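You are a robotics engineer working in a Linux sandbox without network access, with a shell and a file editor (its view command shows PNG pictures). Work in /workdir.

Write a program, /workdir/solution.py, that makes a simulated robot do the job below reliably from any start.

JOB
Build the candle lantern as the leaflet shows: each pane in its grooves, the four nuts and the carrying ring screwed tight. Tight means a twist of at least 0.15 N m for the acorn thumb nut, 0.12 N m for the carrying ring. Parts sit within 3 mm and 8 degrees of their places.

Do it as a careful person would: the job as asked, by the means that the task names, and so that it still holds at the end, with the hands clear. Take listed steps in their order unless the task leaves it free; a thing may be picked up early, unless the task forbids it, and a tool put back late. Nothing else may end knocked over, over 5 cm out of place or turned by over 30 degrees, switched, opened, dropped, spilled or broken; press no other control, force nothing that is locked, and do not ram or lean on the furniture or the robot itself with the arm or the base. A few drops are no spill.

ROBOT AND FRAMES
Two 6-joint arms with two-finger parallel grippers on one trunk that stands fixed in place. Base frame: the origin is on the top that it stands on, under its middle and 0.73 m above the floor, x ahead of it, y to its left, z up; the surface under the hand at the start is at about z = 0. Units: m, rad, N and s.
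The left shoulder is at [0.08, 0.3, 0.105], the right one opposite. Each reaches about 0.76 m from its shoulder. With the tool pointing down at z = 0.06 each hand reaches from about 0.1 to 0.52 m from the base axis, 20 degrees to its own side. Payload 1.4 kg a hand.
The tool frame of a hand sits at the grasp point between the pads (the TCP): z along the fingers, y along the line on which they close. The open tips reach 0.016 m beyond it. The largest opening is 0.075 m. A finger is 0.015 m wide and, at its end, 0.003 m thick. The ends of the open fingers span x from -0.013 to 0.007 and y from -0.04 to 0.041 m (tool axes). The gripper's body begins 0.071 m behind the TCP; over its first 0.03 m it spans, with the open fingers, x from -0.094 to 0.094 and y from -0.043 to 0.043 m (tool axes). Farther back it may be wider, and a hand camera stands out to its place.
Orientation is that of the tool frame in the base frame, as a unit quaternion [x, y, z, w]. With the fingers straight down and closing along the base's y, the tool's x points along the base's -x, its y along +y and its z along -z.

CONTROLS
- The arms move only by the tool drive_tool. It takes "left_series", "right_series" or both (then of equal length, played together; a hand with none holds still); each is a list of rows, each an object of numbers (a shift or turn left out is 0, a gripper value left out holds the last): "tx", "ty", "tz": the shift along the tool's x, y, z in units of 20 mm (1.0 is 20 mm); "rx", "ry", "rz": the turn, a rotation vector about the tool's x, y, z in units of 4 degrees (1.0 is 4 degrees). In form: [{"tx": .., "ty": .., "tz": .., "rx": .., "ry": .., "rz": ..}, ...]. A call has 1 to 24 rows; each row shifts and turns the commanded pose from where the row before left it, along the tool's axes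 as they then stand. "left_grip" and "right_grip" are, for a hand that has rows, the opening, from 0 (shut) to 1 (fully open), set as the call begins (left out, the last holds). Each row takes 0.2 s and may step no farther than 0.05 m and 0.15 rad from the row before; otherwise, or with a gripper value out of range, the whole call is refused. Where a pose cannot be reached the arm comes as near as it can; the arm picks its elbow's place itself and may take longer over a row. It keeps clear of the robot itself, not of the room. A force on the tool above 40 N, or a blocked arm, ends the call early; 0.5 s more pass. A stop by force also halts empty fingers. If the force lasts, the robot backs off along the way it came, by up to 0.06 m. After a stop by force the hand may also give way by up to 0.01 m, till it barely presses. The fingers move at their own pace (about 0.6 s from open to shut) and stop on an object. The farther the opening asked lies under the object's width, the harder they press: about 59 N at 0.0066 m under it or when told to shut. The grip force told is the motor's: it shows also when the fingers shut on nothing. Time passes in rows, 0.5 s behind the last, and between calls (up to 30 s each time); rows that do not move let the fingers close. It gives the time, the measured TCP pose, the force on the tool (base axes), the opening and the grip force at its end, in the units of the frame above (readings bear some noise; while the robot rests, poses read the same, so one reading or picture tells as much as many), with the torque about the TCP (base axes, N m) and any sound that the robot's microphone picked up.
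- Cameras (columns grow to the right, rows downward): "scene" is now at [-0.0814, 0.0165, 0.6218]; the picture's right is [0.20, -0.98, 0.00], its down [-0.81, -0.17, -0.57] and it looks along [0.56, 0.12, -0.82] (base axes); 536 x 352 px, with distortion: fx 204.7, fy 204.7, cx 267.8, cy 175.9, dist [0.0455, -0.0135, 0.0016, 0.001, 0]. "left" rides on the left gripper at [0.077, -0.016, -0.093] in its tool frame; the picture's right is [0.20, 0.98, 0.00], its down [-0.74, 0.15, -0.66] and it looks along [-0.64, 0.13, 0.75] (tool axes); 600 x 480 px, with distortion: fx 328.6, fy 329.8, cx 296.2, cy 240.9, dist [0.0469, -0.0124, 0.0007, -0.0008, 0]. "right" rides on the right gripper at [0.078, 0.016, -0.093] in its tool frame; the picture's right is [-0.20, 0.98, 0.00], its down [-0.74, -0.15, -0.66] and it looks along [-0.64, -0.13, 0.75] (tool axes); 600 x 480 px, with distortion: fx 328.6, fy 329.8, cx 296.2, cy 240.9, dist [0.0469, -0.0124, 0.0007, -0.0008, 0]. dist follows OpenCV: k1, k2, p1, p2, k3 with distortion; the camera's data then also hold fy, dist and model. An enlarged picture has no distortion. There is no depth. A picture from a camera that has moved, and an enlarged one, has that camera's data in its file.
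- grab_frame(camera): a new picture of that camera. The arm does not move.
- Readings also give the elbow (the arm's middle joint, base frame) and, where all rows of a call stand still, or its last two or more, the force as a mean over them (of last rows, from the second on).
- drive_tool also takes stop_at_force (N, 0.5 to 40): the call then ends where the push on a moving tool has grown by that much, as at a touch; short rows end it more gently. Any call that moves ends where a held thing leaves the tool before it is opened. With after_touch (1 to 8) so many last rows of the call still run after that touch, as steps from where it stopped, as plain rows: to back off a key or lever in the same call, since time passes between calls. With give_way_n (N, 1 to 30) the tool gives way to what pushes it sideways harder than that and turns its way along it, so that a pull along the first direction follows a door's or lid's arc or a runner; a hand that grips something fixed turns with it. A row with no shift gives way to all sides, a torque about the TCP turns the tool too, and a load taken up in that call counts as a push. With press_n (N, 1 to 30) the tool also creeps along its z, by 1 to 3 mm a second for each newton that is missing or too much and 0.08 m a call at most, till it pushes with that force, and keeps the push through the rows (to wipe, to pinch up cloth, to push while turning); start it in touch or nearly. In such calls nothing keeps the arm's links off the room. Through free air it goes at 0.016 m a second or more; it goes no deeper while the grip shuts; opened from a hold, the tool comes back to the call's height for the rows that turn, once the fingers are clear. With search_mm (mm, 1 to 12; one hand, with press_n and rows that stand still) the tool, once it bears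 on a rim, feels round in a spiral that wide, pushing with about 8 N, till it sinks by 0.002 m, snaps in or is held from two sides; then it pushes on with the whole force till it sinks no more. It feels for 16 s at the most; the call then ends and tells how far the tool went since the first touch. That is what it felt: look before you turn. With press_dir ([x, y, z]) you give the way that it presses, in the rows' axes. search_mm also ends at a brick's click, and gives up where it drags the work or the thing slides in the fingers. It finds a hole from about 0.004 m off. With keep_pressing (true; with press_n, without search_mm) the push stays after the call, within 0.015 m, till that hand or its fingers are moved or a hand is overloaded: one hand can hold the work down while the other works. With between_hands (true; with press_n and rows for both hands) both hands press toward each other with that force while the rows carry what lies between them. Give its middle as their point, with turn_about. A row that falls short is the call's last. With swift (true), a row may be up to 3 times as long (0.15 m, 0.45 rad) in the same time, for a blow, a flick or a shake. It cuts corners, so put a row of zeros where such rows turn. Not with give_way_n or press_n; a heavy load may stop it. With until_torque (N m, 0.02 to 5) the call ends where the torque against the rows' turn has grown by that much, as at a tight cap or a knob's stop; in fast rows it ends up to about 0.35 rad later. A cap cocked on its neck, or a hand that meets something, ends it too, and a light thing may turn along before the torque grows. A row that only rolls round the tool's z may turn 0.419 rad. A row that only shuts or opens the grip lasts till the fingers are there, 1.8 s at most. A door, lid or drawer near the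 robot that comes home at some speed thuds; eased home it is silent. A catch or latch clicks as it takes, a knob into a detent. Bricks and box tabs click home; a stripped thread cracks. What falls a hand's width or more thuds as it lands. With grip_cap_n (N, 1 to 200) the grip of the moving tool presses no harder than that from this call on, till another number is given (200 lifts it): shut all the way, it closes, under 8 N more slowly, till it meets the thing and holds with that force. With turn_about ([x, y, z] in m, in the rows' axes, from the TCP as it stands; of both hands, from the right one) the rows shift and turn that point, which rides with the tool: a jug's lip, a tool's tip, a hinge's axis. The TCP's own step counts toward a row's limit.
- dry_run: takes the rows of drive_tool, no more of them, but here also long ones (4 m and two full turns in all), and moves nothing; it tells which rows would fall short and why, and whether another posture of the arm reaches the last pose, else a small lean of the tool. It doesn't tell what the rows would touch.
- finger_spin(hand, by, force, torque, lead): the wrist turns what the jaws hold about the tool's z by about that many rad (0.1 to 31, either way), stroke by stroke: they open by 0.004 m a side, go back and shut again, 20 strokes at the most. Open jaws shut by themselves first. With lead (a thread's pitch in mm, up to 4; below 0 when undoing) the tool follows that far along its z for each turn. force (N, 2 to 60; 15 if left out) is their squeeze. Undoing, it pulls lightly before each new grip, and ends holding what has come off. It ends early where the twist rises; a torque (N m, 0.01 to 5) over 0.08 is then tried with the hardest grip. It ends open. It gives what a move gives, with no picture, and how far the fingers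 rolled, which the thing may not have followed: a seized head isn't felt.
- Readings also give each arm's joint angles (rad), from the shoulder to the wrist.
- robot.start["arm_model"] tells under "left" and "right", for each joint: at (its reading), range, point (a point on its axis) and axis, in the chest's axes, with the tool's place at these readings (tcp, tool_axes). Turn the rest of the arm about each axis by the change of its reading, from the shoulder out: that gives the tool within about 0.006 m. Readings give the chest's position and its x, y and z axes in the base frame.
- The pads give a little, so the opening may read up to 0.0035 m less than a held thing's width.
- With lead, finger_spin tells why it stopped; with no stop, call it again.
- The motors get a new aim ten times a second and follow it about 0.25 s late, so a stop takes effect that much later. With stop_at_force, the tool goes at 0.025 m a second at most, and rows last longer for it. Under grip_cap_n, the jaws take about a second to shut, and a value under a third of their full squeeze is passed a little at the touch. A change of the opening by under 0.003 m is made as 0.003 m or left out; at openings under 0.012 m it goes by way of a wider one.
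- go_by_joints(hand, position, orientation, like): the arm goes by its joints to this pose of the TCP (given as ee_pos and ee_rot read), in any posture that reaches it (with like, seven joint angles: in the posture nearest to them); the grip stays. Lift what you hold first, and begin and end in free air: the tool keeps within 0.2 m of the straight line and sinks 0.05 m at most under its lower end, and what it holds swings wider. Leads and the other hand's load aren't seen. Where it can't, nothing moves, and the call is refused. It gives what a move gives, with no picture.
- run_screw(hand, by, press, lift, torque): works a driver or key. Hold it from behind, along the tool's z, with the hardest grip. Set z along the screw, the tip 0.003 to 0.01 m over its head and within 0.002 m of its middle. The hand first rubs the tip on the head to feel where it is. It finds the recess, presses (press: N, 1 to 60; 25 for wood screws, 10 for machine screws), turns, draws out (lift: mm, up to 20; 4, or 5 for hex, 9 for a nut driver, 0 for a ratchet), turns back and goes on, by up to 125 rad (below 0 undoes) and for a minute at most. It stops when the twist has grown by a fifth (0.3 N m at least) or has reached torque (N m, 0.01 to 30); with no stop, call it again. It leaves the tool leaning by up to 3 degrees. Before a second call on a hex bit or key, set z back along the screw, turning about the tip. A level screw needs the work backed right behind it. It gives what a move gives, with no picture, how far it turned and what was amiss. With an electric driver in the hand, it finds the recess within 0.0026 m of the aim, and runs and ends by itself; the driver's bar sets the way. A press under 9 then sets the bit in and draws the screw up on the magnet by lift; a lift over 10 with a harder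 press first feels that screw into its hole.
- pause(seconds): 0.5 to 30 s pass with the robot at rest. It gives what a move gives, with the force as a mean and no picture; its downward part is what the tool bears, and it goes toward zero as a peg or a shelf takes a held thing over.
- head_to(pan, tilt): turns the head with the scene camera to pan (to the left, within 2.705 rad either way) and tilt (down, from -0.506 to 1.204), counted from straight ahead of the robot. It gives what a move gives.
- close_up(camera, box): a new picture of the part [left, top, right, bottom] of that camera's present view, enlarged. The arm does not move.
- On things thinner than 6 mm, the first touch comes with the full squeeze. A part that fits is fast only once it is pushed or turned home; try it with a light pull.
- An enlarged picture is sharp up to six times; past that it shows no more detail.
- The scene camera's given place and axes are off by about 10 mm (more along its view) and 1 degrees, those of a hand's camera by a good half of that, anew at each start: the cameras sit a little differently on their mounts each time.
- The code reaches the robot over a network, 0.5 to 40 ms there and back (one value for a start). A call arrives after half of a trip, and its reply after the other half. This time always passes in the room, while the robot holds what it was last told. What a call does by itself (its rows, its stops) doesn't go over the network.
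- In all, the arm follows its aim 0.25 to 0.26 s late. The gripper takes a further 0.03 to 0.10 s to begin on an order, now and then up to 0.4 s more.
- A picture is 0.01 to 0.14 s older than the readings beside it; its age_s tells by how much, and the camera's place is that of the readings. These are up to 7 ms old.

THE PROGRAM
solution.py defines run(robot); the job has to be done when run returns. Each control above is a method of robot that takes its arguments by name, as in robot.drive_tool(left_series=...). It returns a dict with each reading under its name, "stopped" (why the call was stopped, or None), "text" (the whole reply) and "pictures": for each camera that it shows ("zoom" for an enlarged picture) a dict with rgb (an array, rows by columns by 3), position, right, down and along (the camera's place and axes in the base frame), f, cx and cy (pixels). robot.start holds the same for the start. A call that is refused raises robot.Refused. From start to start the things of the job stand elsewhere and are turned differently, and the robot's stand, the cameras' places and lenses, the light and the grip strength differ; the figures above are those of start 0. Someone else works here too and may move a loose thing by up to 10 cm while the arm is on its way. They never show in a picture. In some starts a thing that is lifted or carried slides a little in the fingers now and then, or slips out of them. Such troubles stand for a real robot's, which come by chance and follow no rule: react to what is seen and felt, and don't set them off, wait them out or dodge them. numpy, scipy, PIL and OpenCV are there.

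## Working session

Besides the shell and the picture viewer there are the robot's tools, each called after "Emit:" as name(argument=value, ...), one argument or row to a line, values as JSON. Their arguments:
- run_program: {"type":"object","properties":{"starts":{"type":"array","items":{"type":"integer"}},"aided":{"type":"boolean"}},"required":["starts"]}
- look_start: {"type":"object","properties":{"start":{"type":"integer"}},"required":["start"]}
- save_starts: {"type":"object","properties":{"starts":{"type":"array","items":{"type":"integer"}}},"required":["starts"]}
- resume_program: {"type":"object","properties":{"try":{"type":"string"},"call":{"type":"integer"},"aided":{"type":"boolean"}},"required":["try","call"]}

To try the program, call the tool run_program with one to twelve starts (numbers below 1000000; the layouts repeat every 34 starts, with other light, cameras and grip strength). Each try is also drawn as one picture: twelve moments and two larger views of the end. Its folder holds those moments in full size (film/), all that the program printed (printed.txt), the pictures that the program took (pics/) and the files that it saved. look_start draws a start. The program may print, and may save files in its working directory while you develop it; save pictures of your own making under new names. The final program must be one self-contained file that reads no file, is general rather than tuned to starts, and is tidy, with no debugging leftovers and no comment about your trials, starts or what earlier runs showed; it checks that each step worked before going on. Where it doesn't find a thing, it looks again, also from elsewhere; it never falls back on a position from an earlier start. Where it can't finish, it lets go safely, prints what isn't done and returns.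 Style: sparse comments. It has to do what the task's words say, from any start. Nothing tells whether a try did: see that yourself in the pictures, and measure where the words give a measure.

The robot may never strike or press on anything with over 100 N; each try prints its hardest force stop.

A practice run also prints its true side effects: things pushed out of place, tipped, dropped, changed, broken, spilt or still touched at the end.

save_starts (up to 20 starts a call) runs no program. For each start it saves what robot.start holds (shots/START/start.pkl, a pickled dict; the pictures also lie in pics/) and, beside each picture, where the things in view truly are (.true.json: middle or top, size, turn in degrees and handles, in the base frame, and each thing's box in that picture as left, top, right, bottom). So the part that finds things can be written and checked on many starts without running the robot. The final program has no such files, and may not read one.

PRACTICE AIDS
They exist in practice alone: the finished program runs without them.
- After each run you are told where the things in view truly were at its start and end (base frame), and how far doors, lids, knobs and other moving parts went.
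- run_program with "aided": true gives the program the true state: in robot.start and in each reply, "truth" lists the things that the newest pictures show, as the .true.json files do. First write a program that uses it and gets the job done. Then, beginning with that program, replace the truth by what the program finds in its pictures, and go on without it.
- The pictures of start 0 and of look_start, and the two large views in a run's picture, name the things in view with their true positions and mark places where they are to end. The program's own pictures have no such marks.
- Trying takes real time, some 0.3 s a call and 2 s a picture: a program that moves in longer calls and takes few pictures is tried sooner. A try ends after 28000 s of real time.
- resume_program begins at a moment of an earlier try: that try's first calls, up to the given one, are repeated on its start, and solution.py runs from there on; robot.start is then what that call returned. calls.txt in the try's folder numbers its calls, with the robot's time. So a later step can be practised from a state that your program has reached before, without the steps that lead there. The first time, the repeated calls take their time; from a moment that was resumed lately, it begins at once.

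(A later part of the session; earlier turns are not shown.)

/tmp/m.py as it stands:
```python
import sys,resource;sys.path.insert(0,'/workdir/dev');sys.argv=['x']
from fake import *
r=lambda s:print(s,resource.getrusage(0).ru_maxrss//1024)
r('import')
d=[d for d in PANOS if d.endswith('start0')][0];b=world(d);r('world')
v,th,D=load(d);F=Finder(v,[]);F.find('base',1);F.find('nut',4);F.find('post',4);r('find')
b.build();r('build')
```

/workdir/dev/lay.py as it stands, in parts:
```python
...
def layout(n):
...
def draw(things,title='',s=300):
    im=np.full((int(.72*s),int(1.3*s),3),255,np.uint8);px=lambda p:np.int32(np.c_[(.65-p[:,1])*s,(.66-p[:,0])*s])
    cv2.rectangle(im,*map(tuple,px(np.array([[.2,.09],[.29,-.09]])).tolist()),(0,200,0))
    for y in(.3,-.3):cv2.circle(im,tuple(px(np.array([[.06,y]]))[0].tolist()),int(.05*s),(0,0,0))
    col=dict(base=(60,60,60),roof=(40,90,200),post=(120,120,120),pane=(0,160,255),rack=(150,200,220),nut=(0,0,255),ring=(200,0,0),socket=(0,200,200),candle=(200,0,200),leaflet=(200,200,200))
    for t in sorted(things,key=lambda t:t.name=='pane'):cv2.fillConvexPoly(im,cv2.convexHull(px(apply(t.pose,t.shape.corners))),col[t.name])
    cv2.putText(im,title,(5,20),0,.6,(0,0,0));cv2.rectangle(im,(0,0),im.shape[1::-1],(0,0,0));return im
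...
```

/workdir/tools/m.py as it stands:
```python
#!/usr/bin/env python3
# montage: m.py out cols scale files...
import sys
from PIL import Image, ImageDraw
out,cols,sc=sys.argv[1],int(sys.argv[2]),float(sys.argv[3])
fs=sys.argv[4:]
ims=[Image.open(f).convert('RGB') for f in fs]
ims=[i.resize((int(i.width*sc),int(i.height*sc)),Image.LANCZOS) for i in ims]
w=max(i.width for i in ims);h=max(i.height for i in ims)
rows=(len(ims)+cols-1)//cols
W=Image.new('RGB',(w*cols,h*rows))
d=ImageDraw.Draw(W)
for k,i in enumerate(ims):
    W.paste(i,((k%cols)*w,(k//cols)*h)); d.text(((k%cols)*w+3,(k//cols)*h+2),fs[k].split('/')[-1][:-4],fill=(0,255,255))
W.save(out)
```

```bash
cd /workdir && cat src/75_fit.py src/77_screw.py
```

```text
# ------------------------------------------------------------ fitting parts

# How far built-in parts can lie from their places.
SEATED_PLAY = {"post": spread(0.5, 0.5, 0.1, 0.3, 0.3, 3), "roof": spread(0.5, 0.5, 0.3, 0.1, 0.1, 0.4)}
# The points of a part that have to meet their guides, where that is not just its middle.
GUIDED = {"pane": np.array([(-PANE_HALF, 0, 0), (PANE_HALF, 0, 0)]), "roof": CORNERS[:, :3, 3]}
# Where to aim in each try, along and across the tool's heading: a part that is held up slides away from the wrist.
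PECKS = MM * np.array([(-0.8, 0), (-1, 0), (-1, 0.8), (-1, -0.8), (-2, 0), (0.3, 0), (-1, 1.6), (-1, -1.6), (-3, 0), (1.3, 0)])


def guided(part):
    return GUIDED.get(part.name, np.zeros((1, 3)))


class Fitter(Handler):
    """Lines held parts up by sight and lowers them into their seats. Places are poses in the base's frame."""

    def lantern(self):
        """The built-in parts by which the cameras find the lantern."""
        return [self.base] + self.seated("post") + self.seated("roof")

    @staticmethod
    def play_of(parts):
        """Draws built-in parts halfway back to their seats, and tells how far they may lie from there."""
        for part in parts:
            seats = STEPS[part.name].seats.reshape(-1, 4, 4)
            part.T = between(part.T, seats[norm(to_twist(inv(seats) @ part.T) * REACH).argmin()], 0.5)
        return {part: SEATED_PLAY[part.name] for part in parts}

    def inspect(self, arm, doubt, limit):
        """Fits the held part and the lantern in the pictures, from more sides until the doubt is under the limit."""
        part, observer, lantern = arm.load, self.other(arm), self.lantern()
        focus, points = part.pose[:3, 3], cloud_of(lantern + [part])
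        near = points[norm(points - focus) < 0.11]
        views = [arm.camera.look(np.r_[near, cloud_of([part])]), self.head.look(points)]
        if self.watching and observer.camera.sees(focus, 40):
            views.append(observer.snapshot(near))
        play = self.play_of(lantern[1:])
        for attempt in range(3):
            free = {arm.grasp: doubt * HOLDS[part.name].play, arm.hand: 2 * doubt * HAND_DOUBT,
                    self.base: freedom(self.base, doubt, 0.5 * doubt), self.head.frame: 0.4 * HAND_DOUBT,
                    **{view.frame: 4 * HAND_DOUBT for view in views[2:]}, **play}
            fit = Fit(views, [[part], lantern], free, self.bodies())
            size, direction = max((fit.doubt(part, self.base, p) for p in apply(part.pose, guided(part))), key=lambda d: d[0])
            good = min(fit.quality(part), fit.quality(*lantern)) > 0.5
            log("inspect", part.name, [round(fit.quality(*g, view=v), 2) for g in ([part], lantern) for v in views], size * 1000,
                *map(mmdeg, (fit.scales @ fit.x).reshape(-1, 6)[:3]), fit=fit, views=views)
            if (good and size < limit) or attempt == 2 or not self.watch(observer, focus, direction):
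                break
            self.watching = True
            fit.undo()
            views.append(observer.snapshot(near))
        fit.undo(*([self.head.frame] if good else fit.frames))
        arm.trust()
        return good

    def miss(self, arm, place):
        """How far the held part's guided points lie from where they belong: sideways and upward."""
        off = apply(inv(self.base.pose) @ arm.load.pose, guided(arm.load)) - apply(place, guided(arm.load))
        log("miss", mmdeg(to_twist(inv(self.base.pose @ place) @ arm.load.pose)), arm.force)
        return norm(off[:, :2]).max(), off[:, Z].max()

    def look_again(self, arm, doubt, limit):
        if not self.inspect(arm, doubt, limit) and not self.inspect(arm, 5, limit):
            raise Trouble(f"the {arm.load.name} or the lantern is not where it was")
        if norm(to_twist(arm.grasp.T)[3:]) > 10 * DEG:
            raise Trouble(f"the {arm.load.name} has turned in the fingers")

    def line_up(self, arm, place, doubt, limit, within):
        """Holds the part at this place in free air, and looks until it hangs there."""
        for attempt in range(3):
            self.hover(arm, place, within)
            self.look_again(arm, doubt, limit)
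            if self.miss(arm, place)[0] < within:
                return
            doubt = 0.7
        self.hover(arm, place, within)

    def hover(self, arm, place, within):
        tips = apply(arm.grasp.T @ arm.load.T, guided(arm.load))
        arm.settle(self.hand_for(arm, self.base.pose @ place), 0.8 * within, 5, tips)

    def lower(self, arm, place, pace=0.1, **options):
        """Moves the part to this place; tells how far it stays off."""
        arm.glide(self.hand_for(arm, self.base.pose @ place), pace, **options)
        sideways, upward = self.miss(arm, place)
        return max(0.7 * sideways, upward)

    def heading(self, arm):
        return unit((inv(self.base.pose) @ arm.hand.pose)[:3, Z] * [1, 1, 0])

    def enter(self, arm, seat, entry, limit, depths):
        """Brings the held part into the guide that it meets at the entry height, feeling whether it is held up."""
        self.line_up(arm, above(seat, entry + 0.014), 2, limit, 0.008)
        ahead = self.heading(arm)
        for k, (along, across) in enumerate(PECKS * limit / 0.0003):
            aim = shift(*along * ahead + across * np.cross([0, 0, 1], ahead)) @ above(seat, entry)
            self.line_up(arm, above(aim, 0.005), 3 if k else 0.7, limit, 3 * limit)
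            log("peck", along * 1000, across * 1000)
            if all(self.lower(arm, above(aim, -depth)) < 0.0025 + max(0, depth - entry) for depth in depths):
                return
            self.lower(arm, above(aim, 0.007))
        raise Trouble(f"the {arm.load.name} does not go in")

    def grooves_at(self, seat):
        """The pane's seat as the two posts really stand, and half the distance between the grooves' floors."""
        marks = np.vstack([apply(inv(seat) @ f.T, [(0.0075, 0, POST_LENGTH), (0, 0.0075, POST_LENGTH)]) for f in self.seated("post")])
        nominal = np.array([(-1, 0), (1, 0)]) * (ROD_AT - 0.0075)
        a, b = nominal + np.clip(marks[cdist(nominal, marks[:, :2]).argmin(1), :2] - nominal, -0.0015, 0.0015)
        return seat @ flat(*(a + b) / 2, np.arctan2(*(b - a)[::-1])), norm(b - a) / 2 + 0.0025

    def enter_grooves(self, arm, seat, entry, limit):
        """Dips the pane's corner next to the wrist into its groove, leans on that and brings the other corner in."""
        side = np.copysign(1, self.heading(arm) @ seat[:3, X])
        self.line_up(arm, above(seat, ROD_TOP + 0.012 - FLOOR), 2, limit, 0.002)
        for across in MM * np.array([0, 0, 0.8, -0.8, 1.5, -1.5]):
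            slot, room = self.grooves_at(seat)
            log("slot", mmdeg(to_twist(inv(seat) @ slot)), room * 1000, side, across * 1000)
            way = [slot @ shift(side * (gap * MM - room), across, entry + height * MM) @ turn(Y, -side * lean * DEG) @ shift(side * PANE_HALF)
                   for gap, height, lean in ((1.5, 5, 5), (1.5, -4, 5), (-1, -5.5, 5), (-1, -13, 4), (0.3, -15, 0))]
            self.line_up(arm, way[0], 0.7, limit, 3 * limit)
            if all(self.lower(arm, place) < 0.0042 for place in way[1:]):
                self.look_again(arm, 1.5, 2 * limit)
                if max(self.miss(arm, way[-1])) < 0.004:
                    return slot
            self.lower(arm, above(way[0], 0.003))
        raise Trouble("the pane does not go in")

    def sits(self, part, seat, within=0.0022):
        """Checks by sight that a part that was let go lies in its seat."""
        others = [f for f in self.lantern() if f is not part]
        points, top = cloud_of(others + [part]), apply(part.pose, part.shape.corners.max(0) * [0, 0, 1])
        views = [self.head.look(points)] + [arm.snapshot(points) for arm in self.arms if arm.camera.sees(top, 20)]
        ring = part.name == "ring"
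        free = {part: spread(1, 1, 2.5, 0.5, 0.5, 2 + 6 * ring), self.base: freedom(self.base, 1, 0.5), self.head.frame: 0.4 * HAND_DOUBT,
                **{view.frame: 4 * HAND_DOUBT for view in views[1:]}, **self.play_of(others[1:])}
        fits = []
        for part.T in part.T @ turn(Z, degrees(0, 150 * ring, 30)):
            fits.append(Fit(views, [[part], others], free, self.bodies()))
            fits[-1].undo()
            if fits[-1].quality(part) > 0.75:
                break
        fit = max(fits, key=lambda fit: fit.quality(part))
        fit.move(fit.x)
        fit.undo(self.head.frame)
        off = to_twist(inv(seat) @ part.T)
        log("sits", part.name, fit.quality(part), mmdeg(off), fit=fit, views=views)
        if fit.quality(part) < 0.4:
            part.attach(None)
            raise Lost(part, "is not in its seat")
        return norm(off[:2]) < 0.003 and off[Z] < within

    def feel_guides(self, arm, seat):
        """Takes it that the guides hold the part upright over its seat, wherever the hand was thought to be."""
        pose = inv(self.base.pose @ seat) @ arm.load.pose
        arm.hand.T = self.hand_for(arm, self.base.pose @ seat @ flat(0, 0, yaw_of(pose), pose[2, 3]))
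        arm.trust()

    def slide_down(self, arm, seat):
        """Lowers a long part along its guides until it is nearly home, as long as it keeps sinking."""
        before, left = 2, 1
        while left < before - 0.001:
            before, left = left, self.lower(arm, above(seat, 0.014), 0.25, stop_at_force=20)
            self.feel_guides(arm, seat)
            if left < 0.008:
                return
        raise Trouble(f"the {arm.load.name} does not go home")

    def leave(self, arm, seat):
        """Lets the part go in its seat and tells whether it sits well."""
        part = arm.load
        part.attach(self.base)
        part.T = seat
        self.let_go(arm)
        self.rise(arm, HOVER)
        return self.sits(part, seat)

    def put_home(self, arm, seat):
        """Lowers a part that is in its guides into its seat, lets go, and tries again while it does not sit well."""
        part = arm.load
        # A post's foot has to pass inside the base's rim, and then leaves the panes most room when pushed against it.
        swing = 0.016 * np.array([0, 0, 0, -1, 1, 0]) * (part.name == "post")
        outward = shift(z=POST_LENGTH) @ from_twist(swing) @ shift(z=-POST_LENGTH)
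        for attempt in range(3):
            if part.name in PASSED_BY_HAND:
                self.slide_down(arm, seat)
                self.lower(arm, above(seat @ inv(outward), 0.009))
            self.lower(arm, above(seat @ inv(outward), -0.003))
            self.lower(arm, above(seat @ outward, -0.001))
            grip = inv(part.pose) @ arm.hand.pose
            if self.leave(arm, seat):
                return
            self.pick(arm, part, grip)
        raise Trouble(f"the {part.name} does not sit well")
# -------------------------------------------------------- screwing parts on

THREADS, PITCH = {"nut": 0.006, "ring": 0.0044}, 0.001
# The twist that ends a firm stroke and that stroke's length; a twist that friction alone never gives.
FIRM, SURE_TWIST = {"nut": (0.3, 35 * DEG), "ring": (0.2, 22 * DEG)}, 0.36
FIRST_TURN = turn(Z, -degrees(0, 60, 30))
STROKE_ANGLES = degrees(0, 355, 5)
# The grips for turning, an opening that clears the part all round, and the angle after which it can be gripped again.
TURNING = {"nut": (pinch([15], degrees(15, 50, 5), 7), 0.032, 1e-3),
           "ring": (hoop_pinch(degrees(40, 70, 5)), 0.058, PI / 2)}


def longest_run(good):
    """First index and length of the longest run of true values around a circle."""
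    lengths = np.cumprod([np.roll(good, -k) for k in range(len(good))], 0).sum(0)
    return lengths.argmax(), lengths.max()


class Strokes:
    """Turns a part clockwise with a hand that swings to and fro between two angles about the part's axis."""

    def __init__(self, arm, part, grip, first, last, at):
        self.arm, self.part, self.grip, self.axis = arm, part, grip, part.pose
        self.first, self.last, self.at = first, last, at
        self.turned = 0
        self.depth = part.T[2, 3] - SEAT_HEIGHT[part.name]

    def swing(self, angle, pace, press=0, **options):
        sunk = min(self.turned / (2 * PI) * PITCH, max(self.depth, 0))
        way = above(self.axis, -sunk - press) @ turn(Z, -np.linspace(self.at, angle, 30)) @ self.grip
        stopped = self.arm.follow(way, pace, **options)
        self.at = angle - wrap(angle + yaw_of(inv(self.axis) @ self.arm.hand.pose @ inv(self.grip)))
        return stopped

    def stroke(self, force, torque, pace, most, press=0):
        """One stroke, aimed lower by the press so that the lantern stays put; tells whether the twist stopped it."""
        _, gap, period = TURNING[self.part.name]
        begin = self.first + (self.turned - self.first) % period
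        if self.swing(begin, 1.0):
            raise Trouble(f"the hand cannot turn the {self.part.name}")
        self.arm.grip(0, force)
        gripped = 0.005 < self.arm.gap < gap - 0.006
        if gripped and press:
            self.swing(begin, pace, press)
        before = self.arm.gap, self.arm.torque[2], self.arm.force[2]
        stopped = gripped and self.swing(min(self.last, begin + most), pace, press, until_torque=torque)
        self.turned, twist = self.turned + self.at - begin, self.arm.torque[Z]
        log("stroke", force, round(before[0] * 1000, 1), round((self.at - begin) / DEG), round(self.turned / 2 / PI, 2), bool(stopped), before[1], self.arm.torque[2], before[2], self.arm.force)
        if press:
            self.swing(self.at, pace)
        self.arm.grip(gap)
        if not gripped:
            raise Trouble(f"the fingers missed the {self.part.name}")
        return "torque" in str(stopped) or (press > 0 and twist > SURE_TWIST)

    def run_down(self):
        """Turns lightly until the part is snug, then firmly until well over the twist that it needs stops the hand."""
        for _ in range(80):
            if self.turned > 2 * PI * (self.depth / PITCH + 1.5) or self.stroke(15, 0.1, 1.0, PI):
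                break
        torque, length = FIRM[self.part.name]
        return any(self.stroke(59, torque, 0.3, length, 0.005) for _ in range(6))


class Screwer(Fitter):
    """Starts the nuts and the ring on their threads and tightens them."""

    def start_thread(self, arm, seat):
        part = arm.load
        self.park(self.other(arm))
        arm.follow(self.hand_for(arm, self.base.pose @ above(seat, -0.002) @ turn(Z, -degrees(0, 60, 5))), 0.5, until_torque=0.15)
        self.miss(arm, seat)
        if not self.leave(arm, seat @ turn(Z, yaw_of(inv(self.base.pose @ seat) @ part.pose))):
            log("start_thread: sits badly")

    def plan_strokes(self, part):
        """The arm, the grip, the two angles of the longest stroke, and the angle at which to come and go."""
        grips, gap, period = TURNING[part.name]
        plans = []
        for arm, grip in itertools.product(self.arms, grips):
            tools = part.pose @ turn(Z, -STROKE_ANGLES) @ grip
            ease = self.ease(arm, above(tools[:, None], np.array([-THREADS[part.name], 0])), gap, [part])
            first, count = longest_run(ease > 0.35)
            angles = STROKE_ANGLES[1] * (first + np.arange(count))
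            if count > 1 and angles[-1] - angles[0] > period + 9 * DEG:
                entry = self.ease(arm, stacked(np.roll(tools, -first, 0)[:count], HOVER), gap, [part])
                worth = min(angles[-1] - angles[0], period + 20 * DEG if period > 1 else PI) - 0.3 * np.arccos(-grip[2, 2])
                plans.append((worth * (entry.max() > 0.2), arm, grip, angles[0], angles[-1], angles[entry.argmax()]))
        if not plans or max(plan[0] for plan in plans) <= 0:
            raise Trouble(f"no arm can turn the {part.name}")
        return max(plans, key=lambda plan: plan[0])[1:]

    def tighten(self, part):
        seat = flat(*part.T[:2, 3], yaw_of(part.T), SEAT_HEIGHT[part.name])
        part.T = above(seat, part.T[2, 3] - seat[2, 3])
        arm, grip, first, last, entry = self.plan_strokes(part)
        log("strokes", arm.name, np.arccos(-grip[2, 2]) / DEG, (last - first) / DEG, (entry - first) / DEG, part.T[2, 3] - seat[2, 3])
        if not self.approach(arm, part, turn(Z, -entry) @ grip, TURNING[part.name][1]):
            raise Trouble(f"the fingers missed the {part.name}")
        strokes = Strokes(arm, part, grip, first, last, entry)
        try:
            tight = strokes.run_down()
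            strokes.swing(entry, 1.0)
        finally:
            part.T = above(part.T, -min(strokes.turned / (2 * PI) * PITCH, strokes.depth)) @ turn(Z, -strokes.turned)
        self.rise(arm, HOVER)
        if not (self.sits(part, seat @ turn(Z, -strokes.turned), 0.003) and tight):
            raise Trouble(f"the {part.name} does not go tight")
```

```bash
cd /workdir && cat src/78_site.py src/80_job.py; cat dev/r5.py; cat dev/lay.py; cat tools/fake.sh
```

```text
# ------------------------------------------------------ the lantern's place

class Step:
    """A step of the leaflet: its seats, each in all its equal turns, and how its parts get there."""

    def __init__(self, seats, height, guide_top, limit, turns=STILL):
        self.seats, self.limit, self.turns = above(seats, height), limit, turns
        self.entry, self.top = guide_top - height, max(ROD_TOP, guide_top) + 0.014 - height
        depth = min(0.013, self.entry + 0.002 if len(turns) > 1 else self.entry - 0.002)
        self.depths = np.linspace(depth, 0.004, int(depth / 0.004))[::-1]


STEPS = {"socket": Step(ROUND[None], FLOOR, PEG_TOP, 0.0004),
         "candle": Step(ROUND[None], FLOOR + CUP_FLOOR, FLOOR + CUP_TOP, 0.0004),
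         "post": Step(CORNERS[:, None], FLOOR, ROD_TOP, 0.0003),
         "pane": Step(SIDES[:, None] @ TWO_WAYS, FLOOR, EAVES, 0.0003),
         "roof": Step(FOUR_WAYS[None], EAVES, ROD_TOP, 0.0003),
         "nut": Step(CORNERS[:, None] @ ROUND, SEAT_HEIGHT["nut"] + THREADS["nut"], ROD_TOP, 0.0003, FIRST_TURN),
         "ring": Step(ROUND[None], SEAT_HEIGHT["ring"] + THREADS["ring"], EAVES + STUD_TOP, 0.0003, FIRST_TURN)}
WALLS = plain((-66, 66, -66, 66, 0, 150), (-25, 25, -25, 25, 150, 205))
ROD_GRIPS = (ROUND[:, None] @ pinch([70, 110], degrees(35, 60, 5), 5)).reshape(-1, 4, 4)
ROD_GAP = 0.028
DRAG_RADIUS = 0.074


@functools.cache
def hardest_tasks():
    """For each seat on the lantern's rim, the tool's ways to it that keep clear of the lantern, in the base's frame."""
    built, tasks = [Frame("base", shape=SHAPES["base"])], []
    for name, step in STEPS.items():
        parts = [Frame(name, T, shape=SHAPES[name]) for T in step.seats[:, 0]]
        if len(parts) == 4:
            ways, points = tool_ways(name, step.seats[0], step.top, step.turns), cloud_of(built + parts[1:])
            ways = ways[HOLDS[name].allows(ways)]
            tools = ways.reshape(-1, 4, 4)
            room = [shape.nearest(T, points) - margin for side in (1, -1)
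                    for T, shape, margin in gripper(side, tools, HOLDS[name].gap, 0.008)]
            ways = ways[np.min(room, 0).reshape(len(ways), -1).min(1) > 0.006]
            tasks += list(FOUR_WAYS[:, None, None] @ ways[::len(ways) // 100 + 1, [0, ways.shape[1] // 2, -1]])
        built += parts
    return tasks


def dragged(pose, rods, pulls, steps=10):
    """The poses that the base goes through when rods (given in its frame) are pulled straight."""
    poses = [np.tile(pose, (len(rods), 1, 1))]
    for _ in range(steps):
        lever = (poses[-1][:, :3, :3] @ rods[:, :3, 3:])[..., 0]
        spin = np.cross(lever, pulls / steps) / (DRAG_RADIUS ** 2 + 2 * ROD_AT ** 2)
        x, y, _ = (poses[-1][:, :3, 3] + pulls / steps - np.cross(spin, lever)).T
        poses.append(flat(x, y, yaw_of(poses[-1]) + spin[:, Z]))
    return np.stack(poses, 1)


class Arranger(Screwer):
    """Slides the base to where the arms reach all round it, and clears the table next to it."""

    def open_seats(self, name):
        taken = [f.T[:3, 3] for f in self.seated(name)]
        return np.concatenate([T for T in STEPS[name].seats if all(norm(T[0, :2, 3] - p[:2]) > 0.02 for p in taken)])

    def site_rating(self, poses, least=0):
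        """The ease of the hardest step with the base at any of these poses, as long as that is above the least."""
        for pose, ways in itertools.product(poses, hardest_tasks()):
            if max(comfort(side, joints_for(side, pose @ ways)).max() for side in (1, -1)) < least:
                return 0
        rating = 1
        for pose, ways in itertools.product(poses, hardest_tasks()):
            rating = min(rating, max(self.ease(arm, pose @ ways, 0.03, self.things).max() for arm in self.arms))
            if rating < least:
                return 0
        return rating

    def in_the_way(self, way):
        things = [f for f in self.things if not f.under(self.base)]
        rooms = [self.base.shape.nearest(way, cloud_of([f])) for f in things]
        return [f for f, room in zip(things, rooms) if room.min() < min(0.008, room[0] - 0.002)]

    def rod_grip(self, way, rod):
        """The ease, the arm and the grip for dragging the base along this way."""
        grips, plans = rod @ ROD_GRIPS, []
        for arm in self.arms:
            ease = self.ease(arm, backed(way[0] @ grips[:, None], np.array([0, HOVER / 2, HOVER])), ROD_GAP, ())
            some = np.flatnonzero(ease > 0.3)
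            ways = backed(way[[5, -1, -1]] @ grips[some, None], np.array([0, 0, HOVER]))
            ease[some] = np.minimum(ease[some], self.ease(arm, ways, ROD_GAP, [self.base]))
            k = np.argmax(np.minimum(ease, 0.8) - 3 * grips[:, 2, 3] + 0.05 * ease)
            plans.append((ease[k], arm, grips[k]))
        return max(plans, key=lambda plan: plan[0])

    def plan_drag(self):
        """The cheapest drag to a good place: the base's way, the things in it, the arm and its grip."""
        count = 2500
        rods = self.rng.choice(CORNERS, count)
        ways = dragged(self.base.T, rods, self.rng.normal(size=(count, 3)) * self.rng.uniform(0.01, 0.13, (count, 1)) * [1, 1, 0])
        x, y = ways[:, -1, :2, 3].T
        lengths = norm((ways[:, -1] - ways[:, 0])[:, :2, 3]) + 0.05 * abs(wrap(yaw_of(ways[:, -1]) - yaw_of(ways[:, 0])))
        best, plan = 0.5, None
        for k in np.argsort(lengths):
            if abs(x[k] - 0.265) > 0.075 or abs(y[k]) > 0.12 or lengths[k] > best:
                continue
            blockers = self.in_the_way(ways[k])
            cost = lengths[k] + sum(0.06 if f.name in HOLDS and f.name != "pane" else 1 for f in blockers)
            least = max(0.55, 0.75 - (best - cost) / 0.4)
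            rating = cost < best and self.site_rating(ways[k, -1] @ turn(Z, degrees(-5, 5, 10)), least)
            if rating:
                ease, arm, grip = self.rod_grip(ways[k], rods[k])
                if ease > 0.4:
                    best, plan = cost + 0.4 * max(0, 0.75 - rating) - 0.005, (ways[k], blockers, arm, grip)
        return plan

    def drag(self, arm, way, grip):
        base = self.base
        if self.approach(arm, base, grip, ROD_GAP, backed):
            arm.grip(0, 30)
            if 0.002 < arm.gap < 0.008:
                arm.follow(base.T @ inv(way[0]) @ way @ grip, 0.15, stop_at_force=30)
                log("dragged", arm.force, mmdeg(to_twist(inv(way[-1] @ grip) @ arm.hand.pose)))
                base.T = way[norm((way @ grip - arm.hand.pose)[:, :3, 3]).argmin()]
                arm.glide(arm.hand.pose)
            arm.grip(ROD_GAP)
        arm.glide(backed(arm.commanded, HOVER))

    def make_room(self, way, blockers=()):
        """Moves away the parts that are in the base's way or would be hard to reach once the walls are up."""
        walls = Frame("walls", way[-1], shape=WALLS)
        for part in [f for name in ("post", "roof", "nut", "ring", "socket", "candle") for f in self.loose(name)]:
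            later = 0
            if part not in blockers:
                things = self.things
                self.things = [f for f in things if f is not self.base] + [walls]
                later = max(c.ease.max() for c in self.beginnings(part))
                self.things = things
            log("room", part.name, later)
            if later < 0.85:
                self.relocate(part, np.clip(1.3 * later, 0.2, 0.95), taken=apply(way[::5], WALLS.cloud[::3]).reshape(-1, 3))

    def place_base(self, least):
        for attempt in range(4):
            log("site", self.site_rating([self.base.T]), self.base.T[:2, 3], yaw_of(self.base.T) / DEG)
            plan = not self.site_rating([self.base.T], least * (1 - 0.16 * attempt)) and self.plan_drag()
            if not plan:
                break
            way, blockers, arm, grip = plan
            log("drag", way[-1, :2, 3], yaw_of(way[-1]) / DEG, [f.name for f in blockers], arm.name, grip[2, 3])
            self.make_room(way, blockers)
            self.drag(arm, way, grip)
            self.survey()
# ------------------------------------------------------------------ the job

class Builder(Arranger):
    def __init__(self, robot):
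        super().__init__(robot)
        self.tight = []

    @property
    def troubles(self):
        return Trouble, ValueError, self.robot.Refused

    def held(self):
        return [arm.load for arm in self.arms if arm.load]

    def find_grooves(self, post):
        """Looks at two faces of a lying post and turns its frame so that the grooves lie on +x and +y."""
        view = self.locate(self.peer(centre(post), post.pose[:3, Z]), post, 4)
        eye = unit(apply(inv(post.pose), view.frame.pose[:3, 3]) - post.shape.core)
        across, along = np.meshgrid(np.linspace(-0.008, 0.008, 33), np.linspace(0.02, 0.105, 30))
        face = np.stack([POST_HALF + 0 * across, across, along], -1)
        grooved = np.zeros(4)
        for k, T in enumerate(FOUR_WAYS):
            if T[:3, X] @ eye > 0.3:
                shade = np.log(np.median(view.sample(view.project(apply(post.pose @ T, face)))[..., 0], 0))
                steps = abs(shade[3:] - shade[:-3])
                grooved[k] = np.clip(np.log(steps[7:-7].max() / 0.25), -1, 1)
                log("groove", k, T[:3, X] @ eye, T[:3, X] @ post.pose[2, :3], steps[7:-7].max(), np.r_[steps[:5], steps[-5:]].max())
        if np.count_nonzero(grooved) < 2:
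            raise Trouble("the grooves of a post cannot be seen")
        post.T = post.T @ FOUR_WAYS[np.argmax(grooved + np.roll(grooved, -1) - np.roll(grooved, -2) - np.roll(grooved, -3))]
        post.shape = SHAPES["grooved post"]
        log("grooves", grooved)

    def next_part(self, name):
        parts = self.held() or self.loose(name) or self.search(name)
        part = max(parts, key=lambda part: max(c.ease.max() for c in self.beginnings(part)) + 0.3 * self.rng.random()
                   + (part.parent is None))
        if part.shape is SHAPES["post"]:
            self.find_grooves(part)
        return part

    def build_in(self, name):
        part, step = self.next_part(name), STEPS[name]
        arm, seat = self.fetch(part, self.open_seats(name), step.top, step.turns)
        self.watching = False
        deep = step.top - step.entry > 0.05
        if name == "pane":
            seat = self.enter_grooves(arm, seat, step.entry, step.limit)
        else:
            if deep:
                self.line_up(arm, above(seat, step.top), 2, 0.001, 0.004)
            self.enter(arm, seat, step.entry, step.limit, step.depths)
        if name in TURNING:
            self.start_thread(arm, seat)
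        else:
            self.put_home(arm, seat)
        if deep:
            self.rise(arm, step.top - HOVER)

    def lift_clear(self):
        """Raises each hand that is at work on the table or in the lantern."""
        for arm in self.arms:
            if arm.squeeze > 2 and not arm.load:
                arm.grip(arm.gap + 0.01)
            points = cloud_of(arm.fingers + [arm.load] * bool(arm.load))
            lowest = points[:, Z].min()
            room = min([lowest] + [cdist(points, cloud_of([f])).min() for f in self.things if f not in self.held()])
            if room < 0.018 and lowest < ROD_TOP + 0.02:
                self.rise(arm, ROD_TOP + 0.02 - lowest, 0.25)

    def check_seat(self, part):
        """Looks whether a lost part sits in a seat, if it was in one or has dropped from over one."""
        dropped = part.parent is not self.base
        if dropped:
            part.put(above(part.pose, -cloud_of([part])[:, Z].min()))
            seats = self.open_seats(part.name)
            off = to_twist(inv(self.base.pose @ seats) @ part.pose)
            k = norm(off * (1, 1, 0, 0.02, 0.02, 0.02)).argmin()
            if norm(off[k, :2]) > 0.02:
                return
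            part.parent, part.T = self.base, seats[k]
        self.peer(apply(part.pose, part.shape.corners.max(0) * [0, 0, 1]))
        with contextlib.suppress(Lost):
            if not self.sits(part, part.T) and dropped:
                self.lost.pop(part.name).attach(None)

    def recover(self, trouble, afresh):
        """Gets the hands clear and looks at everything anew; to begin afresh, it first sets down what it holds."""
        self.lift_clear()
        if isinstance(trouble, Lost) and any(trouble.part in self.loose(name) + self.slack(name) for name in STEPS):
            self.check_seat(trouble.part)
        for part in self.held() * afresh:
            self.relocate(part)
            self.lost[part.name] = part
        self.survey()

    def persist(self, action, *arguments):
        """Tries an action several times, in varied ways and with a new look at everything after each trouble."""
        last, self.goal, self.shunned = None, None, []
        for attempt in range(8):
            try:
                if last:
                    self.recover(last, attempt % 3 == 0)
                action(*arguments)
                log("done", action.__name__, done=self)
                return
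            except self.troubles as trouble:
                log("TROUBLE", trouble, trouble=trouble)
                last = trouble
                self.shunned += [self.goal] * (self.goal is not None)
                if isinstance(trouble, Lost):
                    self.lost[trouble.part.name] = trouble.part
        raise last

    def slack(self, name):
        return [f for f in self.seated(name) if name in TURNING and f not in self.tight]

    def left_to_do(self, name):
        return COUNTS[name] - len(self.seated(name)) + len(self.slack(name))

    def advance(self, name):
        """Builds in one more part of this kind, or tightens one."""
        if self.slack(name):
            part = self.slack(name)[0]
            self.tighten(part)
            self.tight.append(part)
        elif self.left_to_do(name):
            self.build_in(name)

    def prepare(self):
        self.clear_the_view()
        self.persist(self.calibrate)

    def build(self):
        if not self.seated("socket"):
            self.persist(self.place_base, 0.5)
        for name in STEPS:
            if name == "post" and not self.seated(name):
                self.persist(self.place_base, 0.3)
                self.persist(self.make_room, self.base.T[None])
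            while self.left_to_do(name):
                self.persist(self.advance, name)
        for arm in self.arms:
            self.persist(self.park, arm)

    def give_up(self, trouble):
        """Sets down what the hands hold, takes them away and tells what is not done."""
        for action in [self.lift_clear] + [functools.partial(self.relocate, part) for part in self.held()] + [
                functools.partial(self.park, arm) for arm in self.arms]:
            with contextlib.suppress(*self.troubles):
                action()
        left = [f"{self.left_to_do(name)} x {name}" for name in STEPS if self.left_to_do(name)]
        print(f"Stopped: {trouble}. Not done:", ", ".join(left) or "taking the hands away")


def run(robot):
    builder = Builder(robot)
    try:
        builder.prepare()
        builder.build()
    except builder.troubles as trouble:
        builder.give_up(trouble)
@guarded
def run(robot):
    DUMP[0] = False; BAD[0] = 99
    b = Builder(robot)
    try:
        b.prepare()
        log("calibrated", b.misses, b.base.T[:2, 3], yaw_of(b.base.T) / DEG)
        DUMP[0] = True
        b.build()
        print("FINISHED", robot.n)
    except b.troubles as trouble:
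        b.give_up(trouble)
from d0 import *
import json
def layout(n):
    th={}
    for cam in('scene','left','right'):
        for t in json.load(open(f'/workdir/shots/{n}/pics/000_{cam}.true.json'))['things']:
            th[(t['name'],tuple(t['centre']))]=t
    out=[]
    for t in th.values():
        if 'rack' in t['name']: out.append(Frame('rack',flat(*t['centre'][:2],t['yaw']*DEG),shape=SHAPES['rack']))
        elif any(w in t['name'].split() for w in KINDS.values()): out.append(Frame(kind_of(t),truth_pose(t),shape=SHAPES[kind_of(t)]))
    return out
def draw(things,title='',s=300):
    im=np.full((int(.72*s),int(1.3*s),3),255,np.uint8);px=lambda p:np.int32(np.c_[(.65-p[:,1])*s,(.66-p[:,0])*s])
    cv2.rectangle(im,*map(tuple,px(np.array([[.2,.09],[.29,-.09]])).tolist()),(0,200,0))
    for y in(.3,-.3):cv2.circle(im,tuple(px(np.array([[.06,y]]))[0].tolist()),int(.05*s),(0,0,0))
    col=dict(base=(60,60,60),roof=(40,90,200),post=(120,120,120),pane=(0,160,255),rack=(150,200,220),nut=(0,0,255),ring=(200,0,0),socket=(0,200,200),candle=(200,0,200),leaflet=(200,200,200))
    for t in sorted(things,key=lambda t:t.name=='pane'):cv2.fillConvexPoly(im,cv2.convexHull(px(apply(t.pose,t.shape.corners))),col[t.name])
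    cv2.putText(im,title,(5,20),0,.6,(0,0,0));cv2.rectangle(im,(0,0),im.shape[1::-1],(0,0,0));return im
if __name__=='__main__':
    ims=[draw(layout(n),str(n)) for n in range(20)]
    cv2.imwrite('/tmp/a.png',np.vstack([np.hstack(ims[k:k+4]) for k in range(0,20,4)]))
#!/bin/bash
# fake.sh starts... : kinematic dry runs on two CPUs
cd /workdir; a=();b=();i=0; for s in "$@"; do if ((i%2)); then a+=($s); else b+=($s); fi; i=$((i+1)); done
(timeout 570 python3 dev/fake.py ${a[@]} > /tmp/f1.txt 2>&1 & timeout 570 python3 dev/fake.py ${b[@]} > /tmp/f2.txt 2>&1; wait); cat /tmp/f1.txt /tmp/f2.txt | cut -c1-${CUT:-700}
```

```bash
cd /workdir && cat dev/fake.py; cat dev/log.py | head -120
```

```text
"""Kinematic dry run of the whole program with perfect sight."""
from lay import *
import lib,time,sys,os,traceback
VERB=os.environ.get('V');OUT=[]
def log(*a,**k):
    if a[0]=='TROUBLE' and sum('!!' in o for o in OUT)>1:raise SystemError(a[1])
    if VERB and a[0] not in('settle','miss','peck','stroke','slot','gripped','at grip'):print(*[round(float(x),2) if isinstance(x,(float,np.floating)) else x for x in a])
    if a[0]=='plan':OUT.append('%s%s%.1f'%(a[1][:2],a[3][0].upper(),a[2]))
    if a[0]=='passes':OUT[-1]+='>%.1f'%a[1]
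    if a[0]=='relocate':OUT.append('(mv %s %.1f)'%(a[1],a[2]))
    if a[0]=='drag':OUT.append('(drag %d,%d)'%(1000*norm(a[1]-B[0].base.T[:2,3]),wrap(a[2]*DEG-yaw_of(B[0].base.T))/DEG))
    if a[0]=='site':OUT.append('site%.2f'%a[1])
    if a[0]=='strokes':OUT.append('s%d'%a[3])
    if a[0]=='TROUBLE':OUT.append('!!'+str(a[1]))
lib.log=log;lib.mmdeg=lambda x:np.r_[x[:3]*1000,x[3:]/DEG];B=[None]
class Robot:
    Refused=KeyError
    def __init__(s,n):s.start=pickle.load(open(f'/workdir/shots/{n}/start.pkl','rb'));s.t=0;s.turned={}
def send(arm,path,gap=None,**o):
    b=B[0];b.robot.t+=.5+.2*len(path);arm.aim=np.array(path[-1]);arm.update(arm.aim)
    if slack(arm.side,np.array(path)).min()<-.02:OUT.append('!!slack%.2f'%slack(arm.side,np.array(path)).min())
    if len(path)>1 and norm(path[0]-path[-1])>1e-6:
        P=cloud_of(b.other(arm).bodies+[b.mast]);c=arm.clearance(np.array(path),P).min()
        near=apply(arm.hand.pose,[0,0,.005]);P=cloud_of([f for f in b.things if f is not arm.load]);fr=arm.frames(np.array(path))
        c2=min(HANDS[arm.side].nearest(fr[-1],P).min(),*[sh.nearest(fr[k],P).min() for k,sh in ARM_LINKS.items()])
        st=[f.name for f in traceback.extract_stack()]
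        if (c<-.001 or c2<.002) and 'drag' not in st:OUT.append('<%s %s>'%('.'.join(st[-5:-2]),limits(b,arm,np.array(path),arm.gap,[],0,True)))
    if gap is not None:
        if gap==0:
            p=apply(arm.hand.pose,[0,0,.005]);f=min(b.things,key=lambda f:norm(cloud_of([f])-p).min()-.02*(f.name in('ring','nut','socket','candle')))
            gap=.0055 if f.name=='base' else float(np.min(HOLDS[f.name].width)) if f.name in HOLDS else 0
        arm.squeeze=10*(gap<=arm.gap);arm.gap=gap
        for finger,side in zip(arm.fingers,(1,-1)):finger.T=shift(y=side*gap/2)
Arm.send=send
_sw=Strokes.swing
def swing(s,angle,pace,press=0,**o):
    if o and s.turned>2*PI*1.8:s.turned=2*PI*6;return 'torque'
    return _sw(s,angle,pace,press,**o)
Strokes.swing=swing
def inspect(b,arm,doubt,limit):
    if not b.watching and limit<.0005:b.watching=b.watch(b.other(arm),arm.load.pose[:3,3],np.cross([0,0,1],unit(arm.hand.pose[:3,1])))
    return True
def grooves(b,post):
    m=apply(post.pose,post.shape.core);b.watch(b.left if m[Y]>0 else b.right,m,post.pose[:3,Z],.7);post.T=post.T@FOUR_WAYS[b.rng.integers(4)];post.shape=SHAPES['grooved post']
Builder.locate=lambda *a:None;Builder.inspect=inspect;Builder.sits=lambda *a:True;Builder.find_grooves=grooves
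Builder.survey=lambda b:[b.park(a) for a in b.arms]
def limits(b,arm,q,gap,ignore,headroom=.008,other=False):
    frames=arm.frames(q);R={}
    for name,points in [(f.name,cloud_of([f])) for f in b.things+[b.mast]+b.other(arm).bodies*other if f not in ignore and f is not arm.load]+[('fence',apply(a.pedestal.pose,FENCE.cloud)) for a in b.arms]:
        for k,shape in ARM_LINKS.items():
            if name!='fence':R['L%d-'%k+name]=min(R.get('L%d-'%k+name,1),((shape.nearest(frames[k],points)-.008)*FAR/(FAR-.008)).min())
        for n,(T,shape,m) in zip('hff',gripper(arm.side,frames[-1],gap,headroom)):R[n+'-'+name]=min(R.get(n+'-'+name,1),(shape.nearest(T,points)-m).min())
    for n,(T,shape,m) in zip('hff',gripper(arm.side,frames[-1],gap,headroom)):
        c=apply(T,shape.corners);R[n+'-table']=c[...,2].min()-m;R[n+'-self']=ARM_LINKS[1].distance(apply(inv(frames[1]),c)).min()
    return ' '.join('%s%+d'%(k,round(v*1000)) for k,v in R.items() if v<.007)
def why(b,part,poses,top=HOVER,turns=STILL):
    W=tool_ways(part.name,poses,top,turns);W=W[HOLDS[part.name].allows(W,part.name in b.lost)]
    for arm in b.arms:
        q=arm.joints(W);c=comfort(arm.side,q);e=b.ease(arm,W,HOLDS[part.name].gap,[part]);ks=np.flatnonzero(c>.2);ks=ks[np.argsort(-e[ks])]
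        print('   ',arm.name,len(ks),*['| e%.2f c%.2f t%d h%d %s'%(e[k],c[k],np.arccos(-W[k,0,2,2])/DEG,np.arctan2(W[k,0,1,2],W[k,0,0,2])/DEG,limits(b,arm,q[k],HOLDS[part.name].gap,[part])) for k in ks[np.unique(np.int32(np.array([0,.1,.5])*len(ks)))[:len(ks)]]])
_f=Builder.fetch
def fetch(b,part,seats,top,turns=STILL):
    try:return _f(b,part,seats,top,turns)
    except Trouble as t:
        if os.environ.get('W') and 'no arm' in str(t):
            print(t,'part',part.pose[:2,3].round(2),round(yaw_of(part.pose)/DEG),'base',b.base.T[:2,3].round(2),round(yaw_of(b.base.T)/DEG),'seat',(b.base.pose@seats[0])[:2,3].round(2))
            why(b,part,part.pose@HOLDS[part.name].symmetry);why(b,part,b.base.pose@seats,top,turns);raise SystemError
        raise
Builder.fetch=fetch
_r=Bench.route
def route(b,arm,goal,gap):
    p=_r(b,arm,goal,gap)
    if p is None and os.environ.get('W'):print('NO ROUTE',OUT[-1],arm.name,arm.q.round(2),goal.round(2),limits(b,arm,arm.q[None],gap,[],0,True),'/',limits(b,arm,goal[None],gap,[],0,True),arm.frames(goal)[-1][:3,2:].T.round(2).ravel())
    return p
Bench.route=route
def world(d,spin=0):
    v,th,D=load(d);b=B[0]=Builder(Robot(d.split('start')[-1]))
    for a in b.arms:a.update(b.parking(a));a.aim=a.q
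    b.base=[t for t in th if t.name=='base'][0];F=Finder(v,[])
    th=[t for t in th if t.name not in('ring','pane')];F.known+=th
    b.things=th+F.find_leaflet()+F.find_rack(SLOTS,[])+F.find('ring',1);b.base.T=b.base.T@turn(Z,spin*DEG);OUT.clear()
    return b
if __name__=='__main__':
  for d in PANOS:
    n=d.split('start')[-1]
    if n not in sys.argv[1:]:continue
    b=world(d,float(os.environ.get('SPIN',0)));t0=time.process_time();before=draw(b.things,n)
    import signal;signal.signal(signal.SIGALRM,lambda *a:1/0);signal.alarm(int(os.environ.get('T',100)))
    try:b.build()
    except SystemError:pass
    except Exception:OUT.append(traceback.format_exc()[-int(os.environ.get('TB',160)):])
    print(n,' '.join(OUT),'sim %ds cpu %ds'%(b.robot.t,time.process_time()-t0),flush=True)
import pickle, time, sys
np.set_printoptions(precision=2, suppress=True, linewidth=220)
np.set_printoptions(legacy='1.25')
QUIET = ["settle", "guess", "sight", "mount", "parked", "pano"]; T0 = time.time(); NLOG = [0]; ROBOT = [None]; BAD = [2]
def say(*a, **k):
    with open("log.txt", "a") as f: print(*a, file=f)
def mmdeg(x): return np.r_[x[:3] * 1000, x[3:] / DEG]
def overlay(fit, view):
    im = (255 * (view.rgb / 255) ** 0.7).astype(np.uint8)
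    for t in fit.traces:
        if t.view is view:
            for p, a, f in zip(t.uv, t.agreement(), t.faint): cv2.circle(im, tuple(np.round(p * 4).astype(int)), 3, (0, 255, 255 * int(f)) if a else (255, 0, 255 * int(f)), -1, cv2.LINE_AA, 2)
    return im
def log(*a, fit=None, views=None, keep=True, done=None, dump=None, trouble=None):
    if dump:
        with open(f"V{NLOG[0] + 1:04d}.pkl", "wb") as f: _P(f).dump(dump)
    if trouble is not None and not isinstance(trouble, Trouble):
        import traceback; say(''.join(traceback.format_exception(trouble)))
    if done: checkpoint(done, a[1]); a += (" ".join(f"{n[:2]}{len(done.seated(n))}" for n in STEPS),)
    if a[0] == 'TROUBLE':
        print(*a, ROBOT[0].n); BAD[0] -= 1
        if BAD[0] < 0: say(*a); raise SystemError('too many')
    NLOG[0] += 1
    if a[0] not in QUIET or (fit is not None and keep): say(f"[{NLOG[0]} c{ROBOT[0].n if ROBOT[0] else 0} {time.time() - T0:.0f}s cpu{time.process_time():.0f}]", *[round(float(x), 3) if isinstance(x, (float, np.floating)) else x for x in a], flush=True)
    if fit is not None and keep:
        views = views or list(dict.fromkeys(t.view for t in fit.traces))
        if views:
            ims = [overlay(fit, v) for v in views]; h = max(i.shape[0] for i in ims)
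            cv2.imwrite(f"L{NLOG[0]:04d}_{a[0].replace(' ', '_')}.jpg", np.hstack([np.pad(i, ((0, h - i.shape[0]), (0, 0), (0, 0))) for i in ims])[..., ::-1])
class Spy:
    def __init__(s, robot): s.r = robot; s.n = 0; s.start = robot.start; s.Refused = robot.Refused; s.truth = robot.start.get("truth") or []; s.last = robot.start; ROBOT[0] = s
    def __getattr__(s, k):
        if k.startswith("__"): raise AttributeError(k)
        def call(**kw):
            r = getattr(s.r, k)(**kw); s.n += 1; s.last = r
            if r.get("truth") and r.get("pictures"): s.truth = r["truth"]
            if r.get("stopped") or "reach" in r["text"] or "sound" in r["text"].lower(): say("   !!", s.n, k, r.get("stopped"), [l for l in r["text"].split("\n") if "reach" in l or "sound" in l.lower()], flush=True)
            return r
        return call
KINDS = dict(base="base", socket="socket", candle="wax", post="post", pane="pane", roof="roof", nut="nut", ring="ring")
def kind_of(t): return [k for k, w in KINDS.items() if w in t["name"].split()][0]
def truth_pose(t):
    k = kind_of(t); x, y, z = t["centre"]; yaw = t.get("yaw", 0) * DEG
    if k == "post": return flat(x, y, yaw + PI / 2, z) @ turn(Y, PI / 2) @ shift(z=-POST_LENGTH / 2)
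    return flat(x, y, yaw, 0.006 if k == "pane" else 0)
class _P(pickle.Pickler):
    def persistent_id(s, o):
        if isinstance(o, Spy): return ("robot",)
        if isinstance(o, type) and globals().get(o.__name__) is o and o.__module__ == Frame.__module__: return ("cls", o.__name__)
        if isinstance(o, Shape):
            for n, v in globals().items():
                if v is o: return ("g", n)
                if isinstance(v, dict) and n.isupper():
                    for k, w in v.items():
                        if w is o: return ("d", n, k)
class _U(pickle.Unpickler):
    def persistent_load(s, p): return ROBOT[0] if p[0] == "robot" else globals()[p[1]] if p[0] != "d" else globals()[p[1]][p[2]]
def checkpoint(b, name):
    with open(f"ck_{ROBOT[0].n}.pkl", "wb") as f: _P(f).dump(b)
def restore(run, call):
    ROBOT[0].n = call
    with open(f"/workdir/runs/{run}/ck_{call}.pkl", "rb") as f: return _U(f).load()
def guarded(f):
    def run(robot):
        import traceback
        try: f(Spy(robot))
        except Exception: print(''.join(l for l in traceback.format_exc().splitlines(True) if l.strip() and l.strip()[0] not in '~^')[-350:])
    return run
View.__getstate__ = lambda s: {k: v for k, v in s.__dict__.items() if k != "tones"}
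DUMP = [False]; _fit_init = Fit.__init__
def _dumping(s, views, groups, free, others=(), *a, **kw):
    if DUMP[0] and views[0].size[0] <= 600:
        with open(f"F{NLOG[0] + 1:04d}.pkl", "wb") as f: _P(f).dump((views, groups, free, list(others)))
    _fit_init(s, views, groups, free, others, *a, **kw)
Fit.__init__ = _dumping
def load_fit(path):
    with open(path, "rb") as f: return _U(f).load()
```

```bash
cd /workdir && cat > dev/lay2.py <<'E'
from lay import *
ims=[draw(layout(n),str(n),230) for n in range(34)]
ims+= [ims[0]*0]*(36-len(ims))
cv2.imwrite('/tmp/a.png',np.vstack([np.hstack(ims[k:k+6]) for k in range(0,36,6)]))
E
python3 dev/lay2.py; python3 tools/m.py /tmp/b.png 4 0.85 $(for n in 20 21 24 25 27 28 29 31 33 3 17 30; do echo shots/$n/pics/000_scene.png; done)
```

```text
(no output)
```

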